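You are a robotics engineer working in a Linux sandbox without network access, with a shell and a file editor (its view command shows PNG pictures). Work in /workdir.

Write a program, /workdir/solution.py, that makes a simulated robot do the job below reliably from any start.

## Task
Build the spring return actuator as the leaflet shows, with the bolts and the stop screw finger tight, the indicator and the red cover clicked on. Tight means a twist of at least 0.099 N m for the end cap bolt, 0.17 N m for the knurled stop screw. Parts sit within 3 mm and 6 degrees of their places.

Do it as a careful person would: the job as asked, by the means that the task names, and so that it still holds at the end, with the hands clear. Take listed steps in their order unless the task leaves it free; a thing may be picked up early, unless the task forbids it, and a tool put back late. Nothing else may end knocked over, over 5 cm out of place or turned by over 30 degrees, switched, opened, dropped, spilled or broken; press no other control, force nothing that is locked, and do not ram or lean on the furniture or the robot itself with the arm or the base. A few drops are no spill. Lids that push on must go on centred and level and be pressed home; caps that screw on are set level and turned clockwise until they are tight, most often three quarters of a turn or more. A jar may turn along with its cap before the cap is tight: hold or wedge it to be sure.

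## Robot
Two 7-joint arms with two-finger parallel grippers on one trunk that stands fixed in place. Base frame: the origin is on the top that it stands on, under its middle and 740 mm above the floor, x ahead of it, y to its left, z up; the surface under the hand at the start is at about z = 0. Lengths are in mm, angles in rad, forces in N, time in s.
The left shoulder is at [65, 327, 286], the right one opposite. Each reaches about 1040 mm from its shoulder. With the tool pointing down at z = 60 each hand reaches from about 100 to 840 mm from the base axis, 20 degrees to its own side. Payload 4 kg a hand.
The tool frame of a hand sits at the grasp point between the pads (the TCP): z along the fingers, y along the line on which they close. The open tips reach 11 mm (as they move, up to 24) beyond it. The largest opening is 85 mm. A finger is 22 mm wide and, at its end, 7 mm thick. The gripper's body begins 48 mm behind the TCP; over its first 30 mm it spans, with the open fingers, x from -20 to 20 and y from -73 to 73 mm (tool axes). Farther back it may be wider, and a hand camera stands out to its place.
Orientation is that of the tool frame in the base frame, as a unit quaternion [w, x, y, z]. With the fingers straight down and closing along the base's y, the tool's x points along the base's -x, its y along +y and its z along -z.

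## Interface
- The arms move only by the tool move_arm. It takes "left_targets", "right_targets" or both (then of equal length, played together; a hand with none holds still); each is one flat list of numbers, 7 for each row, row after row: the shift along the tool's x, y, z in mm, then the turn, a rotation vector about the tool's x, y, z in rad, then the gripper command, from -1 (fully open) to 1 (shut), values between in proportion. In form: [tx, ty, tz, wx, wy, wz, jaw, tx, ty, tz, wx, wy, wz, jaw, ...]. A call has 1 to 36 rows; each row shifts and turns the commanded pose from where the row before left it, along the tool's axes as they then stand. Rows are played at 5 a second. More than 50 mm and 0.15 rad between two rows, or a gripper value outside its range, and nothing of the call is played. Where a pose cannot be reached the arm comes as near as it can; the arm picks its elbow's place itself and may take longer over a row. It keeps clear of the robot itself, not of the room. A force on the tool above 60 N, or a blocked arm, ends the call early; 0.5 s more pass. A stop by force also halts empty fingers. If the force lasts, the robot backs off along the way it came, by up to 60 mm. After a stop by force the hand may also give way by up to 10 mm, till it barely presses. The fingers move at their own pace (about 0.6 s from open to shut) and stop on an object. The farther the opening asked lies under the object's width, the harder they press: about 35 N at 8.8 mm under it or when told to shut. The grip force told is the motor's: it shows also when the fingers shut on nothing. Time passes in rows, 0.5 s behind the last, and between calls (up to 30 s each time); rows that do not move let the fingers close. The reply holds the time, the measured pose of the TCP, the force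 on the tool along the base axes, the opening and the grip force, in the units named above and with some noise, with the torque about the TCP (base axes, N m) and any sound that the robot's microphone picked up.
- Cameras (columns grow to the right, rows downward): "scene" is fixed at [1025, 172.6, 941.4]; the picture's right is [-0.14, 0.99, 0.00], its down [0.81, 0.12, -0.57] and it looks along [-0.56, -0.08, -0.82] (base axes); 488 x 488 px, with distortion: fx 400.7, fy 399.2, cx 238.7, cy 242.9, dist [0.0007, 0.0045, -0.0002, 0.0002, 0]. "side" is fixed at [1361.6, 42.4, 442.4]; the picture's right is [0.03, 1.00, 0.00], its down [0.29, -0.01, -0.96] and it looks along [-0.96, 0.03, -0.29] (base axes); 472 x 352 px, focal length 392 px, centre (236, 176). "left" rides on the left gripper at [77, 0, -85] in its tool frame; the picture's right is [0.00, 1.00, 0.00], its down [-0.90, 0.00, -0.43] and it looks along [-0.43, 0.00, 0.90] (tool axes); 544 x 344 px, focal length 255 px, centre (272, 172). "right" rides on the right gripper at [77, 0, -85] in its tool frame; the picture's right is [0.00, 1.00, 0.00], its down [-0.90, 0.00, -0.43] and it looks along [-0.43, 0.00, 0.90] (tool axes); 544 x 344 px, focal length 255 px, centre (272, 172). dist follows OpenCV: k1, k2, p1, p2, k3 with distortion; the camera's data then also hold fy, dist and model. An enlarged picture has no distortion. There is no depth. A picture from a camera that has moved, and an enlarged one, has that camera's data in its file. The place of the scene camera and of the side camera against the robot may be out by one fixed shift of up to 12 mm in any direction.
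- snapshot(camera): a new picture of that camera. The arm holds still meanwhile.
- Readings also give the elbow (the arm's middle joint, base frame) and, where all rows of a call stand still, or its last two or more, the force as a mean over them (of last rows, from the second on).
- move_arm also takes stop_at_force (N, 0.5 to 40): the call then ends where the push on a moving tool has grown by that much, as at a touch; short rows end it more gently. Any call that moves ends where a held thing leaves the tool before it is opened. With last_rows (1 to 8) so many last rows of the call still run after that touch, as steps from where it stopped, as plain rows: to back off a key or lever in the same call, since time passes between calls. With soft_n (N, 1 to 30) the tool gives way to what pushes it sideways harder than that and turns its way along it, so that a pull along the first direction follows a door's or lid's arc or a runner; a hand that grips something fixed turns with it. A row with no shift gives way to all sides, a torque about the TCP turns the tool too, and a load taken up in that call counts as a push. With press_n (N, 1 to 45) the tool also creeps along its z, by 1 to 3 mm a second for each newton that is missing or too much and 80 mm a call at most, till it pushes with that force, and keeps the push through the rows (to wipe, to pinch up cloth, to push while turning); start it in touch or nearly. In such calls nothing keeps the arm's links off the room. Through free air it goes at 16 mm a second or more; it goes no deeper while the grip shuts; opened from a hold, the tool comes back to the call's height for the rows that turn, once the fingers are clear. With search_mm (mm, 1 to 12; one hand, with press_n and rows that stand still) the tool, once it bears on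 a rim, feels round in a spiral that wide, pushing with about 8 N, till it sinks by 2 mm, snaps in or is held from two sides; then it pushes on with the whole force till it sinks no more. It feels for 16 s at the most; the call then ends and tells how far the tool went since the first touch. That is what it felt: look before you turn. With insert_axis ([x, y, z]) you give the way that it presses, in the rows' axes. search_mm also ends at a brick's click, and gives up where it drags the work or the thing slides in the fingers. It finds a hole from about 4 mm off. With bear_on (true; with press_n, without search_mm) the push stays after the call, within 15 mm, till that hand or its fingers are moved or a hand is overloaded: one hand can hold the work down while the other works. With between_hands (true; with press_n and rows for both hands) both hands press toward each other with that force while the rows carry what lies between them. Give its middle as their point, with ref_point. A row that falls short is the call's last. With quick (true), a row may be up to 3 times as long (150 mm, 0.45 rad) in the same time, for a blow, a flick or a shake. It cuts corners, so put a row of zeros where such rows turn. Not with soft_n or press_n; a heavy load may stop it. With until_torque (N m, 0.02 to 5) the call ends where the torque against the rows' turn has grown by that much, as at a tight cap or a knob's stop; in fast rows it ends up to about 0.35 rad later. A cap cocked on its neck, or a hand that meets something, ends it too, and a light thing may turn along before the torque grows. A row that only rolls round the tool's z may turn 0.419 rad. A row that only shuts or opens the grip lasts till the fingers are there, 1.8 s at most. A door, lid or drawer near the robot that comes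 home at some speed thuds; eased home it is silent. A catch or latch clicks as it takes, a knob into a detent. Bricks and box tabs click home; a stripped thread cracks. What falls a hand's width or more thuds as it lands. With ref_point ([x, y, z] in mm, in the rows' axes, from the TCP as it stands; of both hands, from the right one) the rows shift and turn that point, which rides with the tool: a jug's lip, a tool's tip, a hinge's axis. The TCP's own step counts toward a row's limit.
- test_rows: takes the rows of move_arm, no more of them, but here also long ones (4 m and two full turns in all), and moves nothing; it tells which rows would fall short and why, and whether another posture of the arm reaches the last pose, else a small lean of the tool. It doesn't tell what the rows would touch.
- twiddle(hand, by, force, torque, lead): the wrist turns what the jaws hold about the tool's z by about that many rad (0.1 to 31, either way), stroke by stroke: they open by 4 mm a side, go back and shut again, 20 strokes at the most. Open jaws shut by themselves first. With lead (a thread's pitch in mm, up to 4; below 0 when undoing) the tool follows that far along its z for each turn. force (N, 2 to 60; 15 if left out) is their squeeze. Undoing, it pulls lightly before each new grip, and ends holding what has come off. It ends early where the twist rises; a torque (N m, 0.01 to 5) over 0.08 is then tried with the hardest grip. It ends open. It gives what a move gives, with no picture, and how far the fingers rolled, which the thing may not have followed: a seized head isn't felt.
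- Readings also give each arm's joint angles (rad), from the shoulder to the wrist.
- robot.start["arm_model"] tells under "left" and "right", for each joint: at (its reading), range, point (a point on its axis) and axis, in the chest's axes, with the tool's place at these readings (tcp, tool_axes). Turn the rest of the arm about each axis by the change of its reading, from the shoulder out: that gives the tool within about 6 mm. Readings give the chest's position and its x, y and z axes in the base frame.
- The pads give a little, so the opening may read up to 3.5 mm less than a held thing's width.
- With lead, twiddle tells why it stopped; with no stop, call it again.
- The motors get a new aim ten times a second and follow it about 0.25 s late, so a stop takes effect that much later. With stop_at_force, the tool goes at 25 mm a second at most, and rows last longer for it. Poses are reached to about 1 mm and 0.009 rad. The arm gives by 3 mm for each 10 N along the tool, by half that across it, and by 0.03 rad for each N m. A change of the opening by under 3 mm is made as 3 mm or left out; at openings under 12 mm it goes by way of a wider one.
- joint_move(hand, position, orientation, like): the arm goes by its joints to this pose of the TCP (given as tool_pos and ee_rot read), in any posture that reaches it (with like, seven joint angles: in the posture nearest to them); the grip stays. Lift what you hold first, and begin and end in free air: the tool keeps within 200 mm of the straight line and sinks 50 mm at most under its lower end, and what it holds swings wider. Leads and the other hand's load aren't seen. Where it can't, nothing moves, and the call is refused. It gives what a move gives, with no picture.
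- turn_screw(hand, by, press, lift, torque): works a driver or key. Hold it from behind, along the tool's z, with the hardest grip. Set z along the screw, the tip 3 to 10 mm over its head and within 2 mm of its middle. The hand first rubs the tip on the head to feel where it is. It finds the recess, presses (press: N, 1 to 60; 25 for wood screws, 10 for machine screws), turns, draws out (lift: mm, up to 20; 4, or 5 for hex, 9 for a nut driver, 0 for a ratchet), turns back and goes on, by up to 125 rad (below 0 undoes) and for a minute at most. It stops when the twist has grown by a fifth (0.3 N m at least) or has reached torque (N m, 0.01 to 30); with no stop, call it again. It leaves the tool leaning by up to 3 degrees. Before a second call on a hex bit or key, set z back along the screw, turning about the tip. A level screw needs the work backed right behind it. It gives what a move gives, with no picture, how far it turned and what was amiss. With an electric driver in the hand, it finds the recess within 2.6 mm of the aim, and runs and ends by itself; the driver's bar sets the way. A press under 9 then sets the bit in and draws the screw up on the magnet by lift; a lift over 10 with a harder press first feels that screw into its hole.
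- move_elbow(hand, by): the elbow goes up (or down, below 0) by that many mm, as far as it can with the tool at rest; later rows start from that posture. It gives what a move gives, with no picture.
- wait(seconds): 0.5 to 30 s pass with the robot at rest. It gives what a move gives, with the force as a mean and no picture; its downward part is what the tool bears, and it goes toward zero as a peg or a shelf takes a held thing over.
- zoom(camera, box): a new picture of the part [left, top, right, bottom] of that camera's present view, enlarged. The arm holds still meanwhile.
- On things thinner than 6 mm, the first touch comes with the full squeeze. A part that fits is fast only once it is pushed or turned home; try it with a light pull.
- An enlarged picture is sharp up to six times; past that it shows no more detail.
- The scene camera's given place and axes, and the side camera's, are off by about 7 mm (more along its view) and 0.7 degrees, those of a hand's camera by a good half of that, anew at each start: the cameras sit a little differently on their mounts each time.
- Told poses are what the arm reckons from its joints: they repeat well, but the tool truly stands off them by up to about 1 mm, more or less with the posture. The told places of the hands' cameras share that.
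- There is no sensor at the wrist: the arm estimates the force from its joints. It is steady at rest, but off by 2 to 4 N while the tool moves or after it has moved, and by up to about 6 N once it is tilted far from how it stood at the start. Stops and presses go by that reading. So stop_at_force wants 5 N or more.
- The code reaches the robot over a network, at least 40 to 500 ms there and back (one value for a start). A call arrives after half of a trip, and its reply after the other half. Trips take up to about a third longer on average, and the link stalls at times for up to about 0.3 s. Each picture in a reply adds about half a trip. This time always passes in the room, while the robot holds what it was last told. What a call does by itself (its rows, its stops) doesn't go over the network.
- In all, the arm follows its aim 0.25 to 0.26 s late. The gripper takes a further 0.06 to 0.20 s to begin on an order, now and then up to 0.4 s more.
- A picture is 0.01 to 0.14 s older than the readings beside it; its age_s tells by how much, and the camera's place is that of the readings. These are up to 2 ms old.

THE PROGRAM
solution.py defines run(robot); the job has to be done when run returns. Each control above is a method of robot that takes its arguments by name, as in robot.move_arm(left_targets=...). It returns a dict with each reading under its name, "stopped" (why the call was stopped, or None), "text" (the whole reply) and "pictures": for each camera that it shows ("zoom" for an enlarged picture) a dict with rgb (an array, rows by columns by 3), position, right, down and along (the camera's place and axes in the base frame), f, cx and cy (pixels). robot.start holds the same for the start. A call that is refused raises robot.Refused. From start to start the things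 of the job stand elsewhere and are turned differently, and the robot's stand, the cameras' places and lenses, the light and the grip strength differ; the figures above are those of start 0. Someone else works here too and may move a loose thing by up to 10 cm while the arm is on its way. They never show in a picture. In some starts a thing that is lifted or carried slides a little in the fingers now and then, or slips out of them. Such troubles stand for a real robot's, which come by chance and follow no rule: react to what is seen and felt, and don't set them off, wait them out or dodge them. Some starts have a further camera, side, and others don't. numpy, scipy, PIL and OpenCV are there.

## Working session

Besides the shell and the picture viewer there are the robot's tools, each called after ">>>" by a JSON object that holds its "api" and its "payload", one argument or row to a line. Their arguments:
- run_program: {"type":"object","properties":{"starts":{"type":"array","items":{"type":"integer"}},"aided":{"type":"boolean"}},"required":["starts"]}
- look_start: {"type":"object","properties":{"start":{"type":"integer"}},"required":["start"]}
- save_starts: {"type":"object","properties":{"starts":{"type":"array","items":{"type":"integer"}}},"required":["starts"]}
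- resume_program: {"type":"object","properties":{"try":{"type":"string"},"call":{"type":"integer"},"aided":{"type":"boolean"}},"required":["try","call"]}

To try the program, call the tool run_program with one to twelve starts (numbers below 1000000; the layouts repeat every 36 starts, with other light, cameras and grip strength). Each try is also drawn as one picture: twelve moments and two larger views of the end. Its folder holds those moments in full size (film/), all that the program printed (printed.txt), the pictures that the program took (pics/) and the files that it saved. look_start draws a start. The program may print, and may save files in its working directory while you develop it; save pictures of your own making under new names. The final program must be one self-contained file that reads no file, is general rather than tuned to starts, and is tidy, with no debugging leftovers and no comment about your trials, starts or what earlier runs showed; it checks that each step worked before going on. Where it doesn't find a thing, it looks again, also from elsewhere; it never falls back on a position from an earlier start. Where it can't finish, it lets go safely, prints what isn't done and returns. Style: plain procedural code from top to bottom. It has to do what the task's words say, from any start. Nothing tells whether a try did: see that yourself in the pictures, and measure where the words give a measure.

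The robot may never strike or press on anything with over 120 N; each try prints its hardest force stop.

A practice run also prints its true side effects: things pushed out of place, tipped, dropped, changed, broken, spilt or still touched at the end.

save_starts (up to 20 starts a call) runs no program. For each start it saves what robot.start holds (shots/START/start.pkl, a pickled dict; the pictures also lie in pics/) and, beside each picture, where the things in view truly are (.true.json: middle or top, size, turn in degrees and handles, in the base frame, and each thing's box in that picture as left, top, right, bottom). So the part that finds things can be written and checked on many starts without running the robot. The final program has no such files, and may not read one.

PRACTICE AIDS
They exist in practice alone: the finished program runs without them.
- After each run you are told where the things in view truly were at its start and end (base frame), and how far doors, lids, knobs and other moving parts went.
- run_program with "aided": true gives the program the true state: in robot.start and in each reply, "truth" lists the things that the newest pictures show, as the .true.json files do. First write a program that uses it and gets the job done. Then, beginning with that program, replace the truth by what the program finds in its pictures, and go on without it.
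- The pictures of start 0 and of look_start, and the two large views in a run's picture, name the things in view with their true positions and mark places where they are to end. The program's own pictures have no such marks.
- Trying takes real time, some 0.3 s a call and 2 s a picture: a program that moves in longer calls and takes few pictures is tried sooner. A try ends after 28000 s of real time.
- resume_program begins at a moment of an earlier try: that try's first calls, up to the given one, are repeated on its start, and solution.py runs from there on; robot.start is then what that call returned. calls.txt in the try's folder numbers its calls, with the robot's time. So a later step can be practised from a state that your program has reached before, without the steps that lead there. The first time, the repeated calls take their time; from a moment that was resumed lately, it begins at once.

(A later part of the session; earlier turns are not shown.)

```bash
cd /workdir; cat src/10_base.py src/40_motion.py; diff keep_final_B.py keep_final_C.py
```

```text
"""Builds the spring return actuator in the leaflet's order.

The hand's camera finds each part by its colour and fixes its pose by its edges; every part is seen to be in its place
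before the next is fetched. Lengths are in mm; a pose is (place, axes as a matrix's columns) in the base frame.
"""
import collections
import functools
import itertools

import cv2
import numpy as np
from scipy import ndimage
from scipy.optimize import least_squares
from scipy.spatial.transform import Rotation

# ---------------------------------------------------------------- geometry

EX, EY, EZ = np.eye(3)
S = {}  # what the program knows: newest readings, calibration, places of things


class Trouble(Exception):
    """A step that could not be done."""


class DeadEnd(Trouble):
    """A trouble that another try would not mend."""


def vec(*values):
    return np.array(values, float)


def unit(v):
    return np.asarray(v, float) / np.linalg.norm(v)


def turn(rotvec):
    return cv2.Rodrigues(np.asarray(rotvec, float))[0]


def rotvec(R):
    return Rotation.from_matrix(R).as_rotvec()


def about(axis, degrees):
    return turn(axis * np.radians(degrees))


def heading(degrees):
    return about(EZ, degrees) @ EX


def azimuth(v):
    return np.degrees(np.arctan2(v[1], v[0]))


def angle_between(a, b):
    return np.degrees(np.arccos(np.clip(unit(a) @ unit(b), -1, 1)))


def wrap(angle, period=360.0):
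    return (angle + period / 2) % period - period / 2


def frame(z, x):
    """Axes with the given z, and x as near the given one as can be."""
    z = unit(z)
    x = unit(x - z * (x @ z))
    return np.column_stack([x, np.cross(z, x), z])


def compose(a, b):
    return a[0] + a[1] @ b[0], a[1] @ b[1]


def inverse(a):
    return -a[1].T @ a[0], a[1].T


def moved(pose, shift):
    return pose[0] + shift, pose[1]


def best_of(scored):
    """Of entries that begin with a score, the one with the highest."""
    return max(scored, key=lambda entry: entry[0])


def tool_down(az, lean=0.0):
    """Fingers down, the camera's side towards az; a lean points the fingers away from that side."""
    return frame(-EZ, heading(az)) @ about(EY, -lean)


# ---------------------------------------------------------------- the arms

HAND, HELPER = "left", "right"  # one hand looks and fits; the other pushes and grips where that one can't
SHOULDER = {"left": vec(60, 330, 285.6), "right": vec(60, -330, 285.6)}
JOINT_SIGNS = {"left": vec(-1, 1, 1, 1, 1, 1, 1), "right": vec(1, 1, -1, 1, -1, 1, -1)}
JOINT_LIMITS = vec(3.054, 2.199, 3.054, 2.53, 3.054, 2.042, 3.054)
UPPER_ARM, FOREARM, HAND_LENGTH = 420.8, 314.4, 309.5
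CAMERA_PLACE, CAMERA_AXIS = vec(77, 0, -84), unit([-0.431, 0, 0.902])
EIGHTHS = np.linspace(0, 1, 9)[:, None]


def arm_points(hand, joints):
    """Elbow, wrist and tool pose at these joint angles."""
    R, reached = np.eye(3), [SHOULDER[hand]]
    for k, angle in enumerate(JOINT_SIGNS[hand] * joints):
        R = R @ turn((EY if k % 2 else EZ) * angle)
        if k % 2:
            reached.append(reached[-1] + R[:, 2] * (UPPER_ARM, FOREARM, HAND_LENGTH)[k // 2])
    return reached[1], reached[2], (reached[3], R @ about(EZ, 180))


def each_posture(hand, pose):
    """The elbow-up postures that reach a pose, each as (cost, joint angles)."""
    span = pose[0] - pose[1][:, 2] * HAND_LENGTH - SHOULDER[hand]
    d = np.linalg.norm(span)
    if not 270 < d < UPPER_ARM + FOREARM - 8:
        return
    along = (UPPER_ARM ** 2 - FOREARM ** 2 + d * d) / (2 * d)
    out = np.sqrt(UPPER_ARM ** 2 - along ** 2)
    up = frame(span, EZ)[:, 0]
    for swivel in (0, -15, 15, -30, 30, -45, 45, -60, 60):
        upper = span / d * along + about(span / d, swivel) @ up * out
        lean = np.arccos(upper[2] / UPPER_ARM)
        first = np.arctan2(upper[1], upper[0])
        if upper[:2] @ span[:2] < 0:
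            first, lean = wrap(first + np.pi, 2 * np.pi), -lean
        links = SHOULDER[hand] + np.concatenate([EIGHTHS * upper, upper + EIGHTHS * (span - upper)])
        to_trunk = np.hypot(links[:, 0], links[:, 1]).min()
        if to_trunk < 95 or ((links[:, 0] < 0) & (np.abs(links[:, 1]) < 100)).any():
            continue
        R = turn(EZ * first) @ turn(EY * lean)
        fore = R.T @ (span - upper)
        third, fourth = np.arctan2(fore[1], fore[0]), np.arccos(fore[2] / FOREARM)
        W = (R @ turn(EZ * third) @ turn(EY * fourth)).T @ pose[1] @ about(EZ, 180)
        joints = JOINT_SIGNS[hand] * vec(first, lean, third, fourth, np.arctan2(W[1, 2], W[0, 2]),
                                         np.arccos(np.clip(W[2, 2], -1, 1)), np.arctan2(W[2, 1], -W[2, 0]))
        room = JOINT_LIMITS - np.abs(joints)
        if room.min() > 0.06:
            cost = (swivel / 40) ** 2 + np.sum(np.maximum(0, 0.4 - room) ** 2) * 20 + max(0, 135 - to_trunk) / 12
            cost += 8 * max(0, 0.45 - joints[5]) + 8 * max(0, 0.55 - fourth)
            yield cost + 0.3 * joints[4] ** 2 + 0.12 * joints[6] ** 2, joints


def postures(hand, pose):
    return sorted(each_posture(hand, pose), key=lambda entry: entry[0])


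def reachable(hand, pose):
    return any(each_posture(hand, pose))


def call(name, **arguments):
    reply = getattr(S["robot"], name)(**arguments)
    S["now"].update({key: value for key, value in reply.items() if key != "pictures"})
    S["heard"] += " ".join(row for row in reply["text"].splitlines() if row.startswith("heard"))
    return reply


def tool(hand):
    w, x, y, z = S["now"][hand + "_ee_rot"]
    return vec(*S["now"][hand + "_tool_pos"]), Rotation.from_quat([x, y, z, w]).as_matrix()


def opening(hand):
    return S["now"][hand + "_width"]


def force(hand):
    return vec(*S["now"][hand + "_ft_force"])


def joint_angles(hand):
    return vec(*S["now"][hand + "_joint angles"])


def tip_reach(width):
    """How far the finger tips stand beyond the TCP at an opening."""
    return np.sqrt(57.5 ** 2 - (width / 2 - 5.5) ** 2) - 33.0


def rows_between(start, end, step=45.0, twist=0.14):
    spin = rotvec(start[1].T @ end[1])
    n = int(max(1, np.ceil(np.linalg.norm(end[0] - start[0]) / step), np.ceil(np.linalg.norm(spin) / twist)))
    return [[*((start[1] @ turn(spin * k / n)).T @ (end[0] - start[0]) / n), *(spin / n)] for k in range(n)]


def play(hand, rows, **options):
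    """Plays rows, and keeps track of the commanded pose."""
    for first in range(0, len(rows), 36):
        some = rows[first:first + 36]
        flat = [float(value) for row in some for value in (*row, S["jaw"][hand])]
        reply = call("move_arm", **{hand + "_targets": flat}, **options)
        for row in some:
            S["aim"][hand] = compose(S["aim"][hand], (vec(*row[:3]), turn(row[3:])))
        if reply["stopped"] or "press_n" in options or "soft_n" in options:
            S["aim"][hand] = tool(hand)
        if reply["stopped"]:
            break
    return reply


def line(hand, *poses, step=45.0, **options):
    """Moves the tool in straight lines through the poses."""
    rows, here = [], S["aim"][hand]
    for pose in poses:
        rows += rows_between(here, pose, step)
        here = pose
    return play(hand, rows, **options)


def set_jaws(hand, width):
    """Drives the fingers to an opening; at 0 they grip with their whole force."""
    S["jaw"][hand] = float(np.clip(1 - 2 * width / 85, -1, 1))
    return play(hand, [[0] * 6])


def by_joints(hand, pose, joints):
    x, y, z, w = Rotation.from_matrix(pose[1]).as_quat().tolist()
    reply = call("joint_move", hand=hand, position=pose[0].tolist(), orientation=[w, x, y, z], like=joints.tolist())
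    S["aim"][hand] = tool(hand) if reply["stopped"] else pose
    return reply


# ---------------------------------------------------------------- getting about

FAR = 40.0  # gaps wider than this are not told apart
POSTS = [(shape([(0, 110, 52), (110, 900, 22)]), (np.zeros(3), np.eye(3)))] + [
    (shape([(0, 400, 52)]), (place * (1, 1, 0), np.eye(3))) for place in SHOULDER.values()]
REST = {"left": (vec(400, 500, 400), tool_down(300)), "right": (vec(110, -820, 400), tool_down(275))}
HIGH_UP = vec(420, 150, 400), tool_down(320)


@functools.lru_cache(None)
def hand_form(width):
    """Boxes round the fingers and their links at an opening, in the tool frame; the pads come first."""
    tip, inner, outer = tip_reach(width), width / 2, 63 + 0.11 * width
    knuckle = inner + 31
    rows = [(11, inner, inner + 6.5, tip - 40, tip), (7, inner + 6.5, inner + 12.5, tip - 40, tip - 8),
            (15, inner, 0.75 * knuckle + 0.25 * outer, tip - 62, tip - 40),
            (20, 0, 0.35 * knuckle + 0.65 * outer, tip - 80, tip - 62), (20, 0, outer, -105, tip - 80)]
    return shape(solids=[((-x, min(side * y0, side * y1), z0), (x, max(side * y0, side * y1), z1))
                         for x, y0, y1, z0, z1 in rows for side in (-1, 1)])


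@functools.lru_cache(None)
def hand_balls(width):
    """Middles and radii of balls that cover the hand, its camera and the wrist."""
    fittings = [(vec(64, -14, -124), vec(100, 14, -86)), (vec(-53, -18, -124), vec(-30, 18, -86)),
                (vec(30, -48, -168), vec(78, 48, -140))]
    balls = [(0, 0, -z, 42) for z in range(135, 320, 30)]
    for k, (lo, hi) in enumerate(hand_form(width)["boxes"] + fittings):
        spacing, radius = ((5.5, 0), (7.5, 0), (16, 4.5))[min(k // 2, 2)]
        grid = np.stack(np.meshgrid(*[np.linspace(a, b, int(np.ceil((b - a) / spacing)) + 1)
                                      for a, b in zip(lo, hi)]), -1).reshape(-1, 3)
        balls += [(*p, radius) for p in grid[((grid == lo) | (grid == hi)).any(1)]]
    return np.array(balls, float)


def others(*left_out):
    """The shapes and poses of all known things but these."""
    return [(FORMS[thing["kind"]], thing["pose"]) for thing in S["things"] if all(thing is not out for out in left_out)]


def own_parts():
    """The shapes and poses of the parts of the robot that stand still."""
    return POSTS + S["parked arm"]


def gaps(X, radii, obstacles):
    """For each set of balls, its gap to the bench, to each obstacle and to each of the robot's own parts."""
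    found, clear = [np.minimum((X[..., 2] - S["bench"] - radii).min(-1), FAR)], np.full(X.shape[:-2], FAR)
    low, high = (X - radii[:, None]).reshape(-1, 3).min(0), (X + radii[:, None]).reshape(-1, 3).max(0)
    for form, pose in obstacles + own_parts():
        corners = form["corners"] @ pose[1].T + pose[0]
        near_low, near_high = corners.min(0) - FAR, corners.max(0) + FAR
        found.append(clear)
        if (near_low < high).all() and (near_high > low).all():
            near = ((X > near_low - radii[:, None]) & (X < near_high + radii[:, None])).all(-1)
            gap = np.full(near.shape, FAR)
            gap[near] = distance(form, pose, X[near]) - np.broadcast_to(radii, near.shape)[near]
            found[-1] = np.minimum(gap.min(-1), FAR)
    return np.stack(found, -1)


def hand_gaps(poses, width, obstacles, load=None):
    """The gaps of the hand at each pose, with the thing that it holds (form, pose in the tool frame)."""
    balls = hand_balls(round(width))
    if load:
        skin = load[0]["skin"][::max(1, len(load[0]["skin"]) // 80)] @ load[1][1].T + load[1][0]
        balls = np.concatenate([balls, np.column_stack([skin, np.full(len(skin), 2.0)])])
    return gaps(np.array([balls[:, :3] @ R.T + p for p, R in poses]), balls[:, 3], obstacles)


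def forearm_gap(hand, postures_tried):
    X = np.array([np.linspace(*arm_points(hand, joints)[:2], 9) for joints in postures_tried])
    return gaps(X, np.full(9, 50.0), others()).min()


def working_hand():
    """The hand of the arm that isn't parked."""
    return HELPER if S["parked"] == HAND else HAND


def held_load():
    return S["held"] and (FORMS[S["held"]["kind"]], S["held"]["in_hand"])


def nearest_posture(hand, pose, joints):
    found = postures(hand, pose)
    return min(found, key=lambda entry: entry[0] + 3 * np.sum((entry[1] - joints) ** 2))[1] if found else None


def joint_route(hand, start, end):
    """The postures to pass on a move by the joints, or None where it would come too near anything."""
    way = np.linspace(start, end, 25)
    poses = [arm_points(hand, joints)[2] for joints in way]
    wanted = np.minimum(8 + 4 * np.minimum(np.arange(25), np.arange(25)[::-1]), 24)
    obstacles = [*others(), (FORMS["litter"], (np.zeros(3), np.eye(3)))]
    if (hand_gaps(poses, opening(hand), obstacles, held_load()).min(1) < wanted).any():
        return None
    if forearm_gap(hand, way[::2]) < 5:
        return None
    places = np.array([pose[0] for pose in poses])
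    for stride in (24, 12, 8, 6):
        legs = [places[k:k + stride + 1] for k in range(0, 24, stride)]
        if all(np.linalg.norm(leg - np.linspace(leg[0], leg[-1], len(leg)), axis=1).max() < 140
               and leg[:, 2].min() > min(leg[0, 2], leg[-1, 2]) - 30 for leg in legs):
            return list(way[stride::stride])
    return None


def checked(reply):
    """Raises where a move through free air was cut short."""
    if reply["stopped"]:
        raise Trouble(f"a move was cut short ({reply['stopped']})")
    return reply


def plan_way(hand, goal):
    """The lowest safe way to a pose, as (rise at the start, drop at the end, postures between); or None."""
    start, now, found = S["aim"][hand], joint_angles(hand), postures(hand, goal)
    if not found:
        return None
    joints = min(found, key=lambda entry: entry[0] + 0.1 * np.abs(entry[1] - now).max())[1]
    rises = (0, 30, 60, 100, 150, 210, 280, 350)
    ups = [nearest_posture(hand, moved(start, EZ * rise), now) if rise else now for rise in rises]
    downs = [nearest_posture(hand, moved(goal, EZ * rise), joints) for rise in rises]
    for first, last in sorted(itertools.product(range(8), repeat=2), key=lambda k: 1.2 * rises[k[0]] + rises[k[1]]):
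        if ups[first] is not None and downs[last] is not None and np.abs(downs[last] - joints).max() < 1.5:
            route = joint_route(hand, ups[first], downs[last])
            if route:
                return rises[first], rises[last], route
    return None


def follow(hand, way, goal):
    rise, drop, route = way
    if rise:
        checked(line(hand, moved(S["aim"][hand], EZ * rise)))
        route = joint_route(hand, joint_angles(hand), route[-1]) or route
    for passed in route[:-1]:
        checked(by_joints(hand, arm_points(hand, passed)[2], passed))
    checked(by_joints(hand, moved(goal, EZ * drop), route[-1]))
    if drop:
        checked(line(hand, goal))


def draw_clear(hand):
    """Moves the tool a little way in a straight line, up and towards the open middle of the bench, if that is free."""
    here = S["aim"][hand]
    for shift in (unit(HIGH_UP[0] - here[0] + EZ) * 120, EZ * 80):
        poses = [moved(here, shift * share) for share in np.linspace(0.2, 1, 5)]
        if reachable(hand, poses[-1]) and hand_gaps(poses, opening(hand), others(), held_load()).min() > 10:
            checked(line(hand, poses[-1]))
            return


def travel(hand, goal):
    """Takes the tool to a pose in free air; by way of a place high over the bench where there is no direct way."""
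    for attempt in range(4):
        try:
            way = plan_way(hand, goal) if attempt != 2 else None
            detour = None if way else plan_way(hand, HIGH_UP)
            if detour:
                follow(hand, detour, HIGH_UP)
                way = plan_way(hand, goal)
            if way:
                return follow(hand, way, goal)
        except S["robot"].Refused as refusal:
            print(f"Taking another way: {refusal}.")
        draw_clear(hand)
    raise Trouble("no clear way leads to a pose")


def park(hand):
    """Puts an arm out of the other one's way, and counts it among the obstacles."""
    if S["parked"] != hand:
        travel(hand, REST[hand])
        elbow, wrist, _ = arm_points(hand, joint_angles(hand))
        S["parked"] = hand
        S["parked arm"] = [(shape([(-60, np.linalg.norm(b - a) + 60, 70)]), (a, frame(b - a, EX)))
                           for a, b in ((SHOULDER[hand], elbow), (elbow, wrist), (wrist, REST[hand][0]))]


def view_pose(point, az, lean, away):
    """The tool pose from which the hand's camera looks at a point from so far away."""
    R = tool_down(az, lean)
    return point - R @ (CAMERA_PLACE + CAMERA_AXIS * away), R


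def visit(pose):
    """Goes to a pose for taking pictures, if that is safe, and opens the fingers out of their way; tells if it did."""
    found = postures(HAND, pose)
    if not found or found[0][0] > 6 or any(np.linalg.norm(pose[0] - place) < 50 for place in S["bumped"]):
        return False
    if hand_gaps([pose], 85, others()).min() < 20 or forearm_gap(HAND, [found[0][1]]) < 10:
        return False
    way = plan_way(HAND, pose)
    if way is None:
        return False
    try:
        follow(HAND, way, pose)
    except S["robot"].Refused:
        return False
    except Trouble:
        S["bumped"].append(pose[0])
        raise
    if opening(HAND) < 80:
        set_jaws(HAND, 85)
    return True


def begin(robot):
    S.clear()
    S.update(robot=robot, now={key: value for key, value in robot.start.items() if key != "pictures"}, heard="",
             things=[], held=None, bench=0.0, camera_error=np.zeros(6), jaw=dict.fromkeys(SHOULDER, -1.0),
             parked=None, bumped=[])
    S["aim"], S["parked arm"] = {hand: tool(hand) for hand in SHOULDER}, []
    S["looked in vain"] = collections.defaultdict(list)
    pic = picture(robot.start["pictures"][HAND])
    S["view"] = {"mount": compose(inverse(tool(HAND)), pic["told"]), "f": pic["f"],
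                 "size": vec(*pic["rgb"].shape[1::-1])}
1515c1515
<     "seal": [Grip(4.6, (-2.3, 2.3), (-2.8, -1.4), 42.6)],
---
>     "seal": [Grip(4.6, (-2.3, 2.3), (-3.8, -2.8, -1.4), 42.6)],
1528c1528
<         "seal": Job(32, 5.5, 0, 4, 0), "end cap": Job(28, 0, 7, 6, 90), "bolt": Job(50, 7.4, 0, 1.5, 0),
---
>         "seal": Job(32, 6.2, 0, 4, 0), "end cap": Job(28, 0, 7, 6, 90), "bolt": Job(50, 7.4, 0, 1.5, 0),
1554c1554
<         return [(2.0 * grip.lows.index(low), (grip, tilt, 0, low, flip))
---
>         return [(grip.lows.index(low), (grip, tilt, 0, low, flip))
```

```bash
cd /workdir; cat mc.py | head -40; cat tr.py | head -50; d=runs/030_start101; awk '{print substr($0,1,150)}' $d/calls.txt | sed -n '380,520p' | grep -v zoom | head -90
```

```text
from tq6 import *
import sys
RUNS=['025_start40','025_start55','025_start36','025_start43','025_start47','025_start42']
def stage(kind):
    "put earlier parts into the assembly"
    order=['pinion','bush','collar','indicator','piston','spring','seal','end cap','bolt','washer','stop screw','cover']
    for k in order[:order.index(kind)]:
        for i,t in enumerate(known(k)):
            t['pose']=in_body(*HOMES[k]) if k in HOMES else in_body(POCKETS[i]+163*EZ) if k=='spring' else in_body(BOLT_PLACES[i]+190*EZ); t['fitted']=True; t['home']=t['pose']
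def sample_pose(kind,rng,th,ups=None):
    ups=ups or [u for u,l in KINDS[kind][3] if 0 in l]
    while True:
        up=ups[rng.integers(len(ups))]; z,R=resting_poses(kind,up,0)[0]; R=about(EZ,rng.uniform(0,360))@R
        p=in_body((rng.uniform(-350,350),rng.uniform(-220,150),0))[0]*(1,1,0)+z
        X=np.concatenate([FORMS[kind]['skin'],FORMS[kind]['corners']])@R.T
        gap=lambda p:gaps(X+p,np.zeros(len(X)),others(th))[1:].min()
        if gap(p)<0.5: continue
        if rng.random()<0.7:
            d=heading(rng.uniform(0,360)); q=p.copy()
            for _ in range(60):
                g=gap(q)
                if g<1: return q,R
                q=q+d*max(g-0.5,0.4)
                if np.linalg.norm(q-p)>200: break
            continue
        return p,R
def feasible(th,hand='left',endwise=True,pick=56,limit=14):
    sol.STEEPEST_PICK=pick; st=sol.stance; sol.stance=lambda poses,h=hand:st(poses,h); parked('right' if hand=='left' else 'left')
    try:
        seen=set()
        for gl in (90,):
            for least,cost,way,end,spin in grasp_options(th,gl,True):
                if (way[0].endwise and not endwise) or cost>9: continue
                c=best_approach(th,compose((th['pose'][0],end),hold_pose(*way,spin)),way[0].width)[0]
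                if c+cost<30: return True
        return False
    finally: sol.stance=st
if __name__=='__main__':
  rng=np.random.default_rng(int(sys.argv[1]))
  for kind in sys.argv[3:]:
"tr.py: offline replays"
from tq6 import *
def truth_at(d,n,name):
    for e in [e for e in loadlog(d) if e['n']<=n][::-1]:
        t=e.get('truth') or []
        t=t.get('things',[]) if isinstance(t,dict) else t
        f=[x for x in t if name in x['name']]
        if f: return [(x['name'],np.round(compose(inverse(S['body']['pose']),(vec(*x['centre']),np.eye(3)))[0],1).tolist(),x.get('tilt')) for x in f]
def verbose():
    sol.note=lambda *a:print('     ',*[show(x)+f' T{angle_between(x[1][:,2],EZ):.1f}' if isinstance(x,tuple) and len(x)==2 and isinstance(x[0],np.ndarray) else x for x in a]) if a[0] else 0
def load(d,n,tag=None):
    d='/workdir/runs/'+d; restore(d,n,tag); parked(); S['parked']='right'; S['held']=None; verbose(); return d
def replay(d,kind,calls,n=None,astray=True,name=None):
    d=load(d,n or calls[-1]+1)
    P=runpics(d,S['camera_error'],min(calls),max(calls)); P=[P[k] for k in calls]
    X=tri(P,[p['rgb'].shape[1::-1]*np.ones(2)/2 for p in P]) if len(P)>1 else None
    c=[t for t in known(kind) if not t['fitted']]
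    th=min(c,key=lambda t:np.linalg.norm(middle_of(kind,t['pose'])-X)) if c else None
    if th is None or np.linalg.norm(middle_of(kind,th['pose'])-X)>30:
        R=resting_poses(kind,KINDS[kind][3][0][0],0)[0][1]; th={'kind':kind,'pose':(X-R@FORMS[kind]['middle'],R),'fitted':False}
    forget(th); th['astray']=astray
    it=iter(P); sol.close_pictures=lambda *a:it
    t=time.time(); score,pose,pics=make_out(th); th['pose']=pose; S['things'].append(th)
    print(d[-11:],kind,calls,f'score {score:.2f}',show(pose),f'{time.time()-t:.0f}s')
    pin_down(th,pics); print('      mid',toBody(middle_of(kind,th['pose'])),'truth',truth_at(d,calls[-1],name or kind))
    return th,P
def toBody(X): return np.round((X-S['body']['pose'][0])@S['body']['pose'][1],1)
def zoomcalls(d,lo,hi): return [e['n'] for e in loadlog('/workdir/runs/'+d) if e['name']=='zoom' and lo<=e['n']<=hi]
381 625.2 s joint_move
383 628.5 s joint_move
385 631.6 s joint_move
387 640.3 s move_arm
388 641.1 s move_arm
389 648.1 s joint_move
391 649.5 s move_arm
393 651.5 s move_arm
394 652.5 s move_arm
396 654.0 s move_arm
397 654.9 s move_arm
398 659.0 s joint_move
399 659.7 s move_arm
401 660.7 s move_arm
402 663.5 s move_arm
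403 665.4 s move_arm
404 666.8 s move_arm
405 669.1 s joint_move
406 669.9 s move_arm
407 671.2 s move_arm
409 674.2 s joint_move
411 677.4 s joint_move
412 678.1 s move_arm
414 681.3 s joint_move
416 689.4 s move_arm
417 693.3 s joint_move
418 694.2 s move_arm
420 695.6 s move_arm
422 697.6 s move_arm
423 698.8 s move_arm
425 700.2 s move_arm
426 701.1 s move_arm
427 704.2 s joint_move
428 705.0 s move_arm
430 706.0 s move_arm
431 708.8 s move_arm
432 709.8 s move_arm
433 711.1 s move_arm
434 713.4 s joint_move
435 714.1 s move_arm
436 715.5 s move_arm
438 718.5 s joint_move
440 719.9 s move_arm
441 722.1 s joint_move
443 725.4 s joint_move
444 726.1 s move_arm
446 736.0 s move_arm
447 741.4 s joint_move
448 742.2 s move_arm
450 743.6 s move_arm
452 745.6 s move_arm
453 746.8 s move_arm
455 748.2 s move_arm
456 749.1 s move_arm
457 751.2 s joint_move
458 752.0 s move_arm
460 753.0 s move_arm
461 755.8 s move_arm
462 757.2 s move_arm
463 758.6 s move_arm
464 760.9 s joint_move
465 761.7 s move_arm
466 763.1 s move_arm
468 766.1 s joint_move
470 767.6 s move_arm
471 769.9 s joint_move
473 772.4 s joint_move
475 780.5 s move_arm
476 787.2 s joint_move
478 788.5 s move_arm
480 790.5 s move_arm
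481 791.5 s move_arm
483 792.9 s move_arm
484 795.5 s joint_move
485 796.4 s move_arm
486 797.3 s move_arm
487 799.4 s move_arm
488 800.6 s move_arm
489 802.1 s move_arm
490 803.1 s move_arm
491 805.7 s joint_move
492 807.1 s move_arm
494 809.8 s joint_move
496 817.7 s move_arm
497 820.1 s joint_move
499 821.5 s move_arm
501 823.5 s move_arm
502 824.7 s move_arm
504 826.0 s move_arm
505 828.7 s joint_move
```

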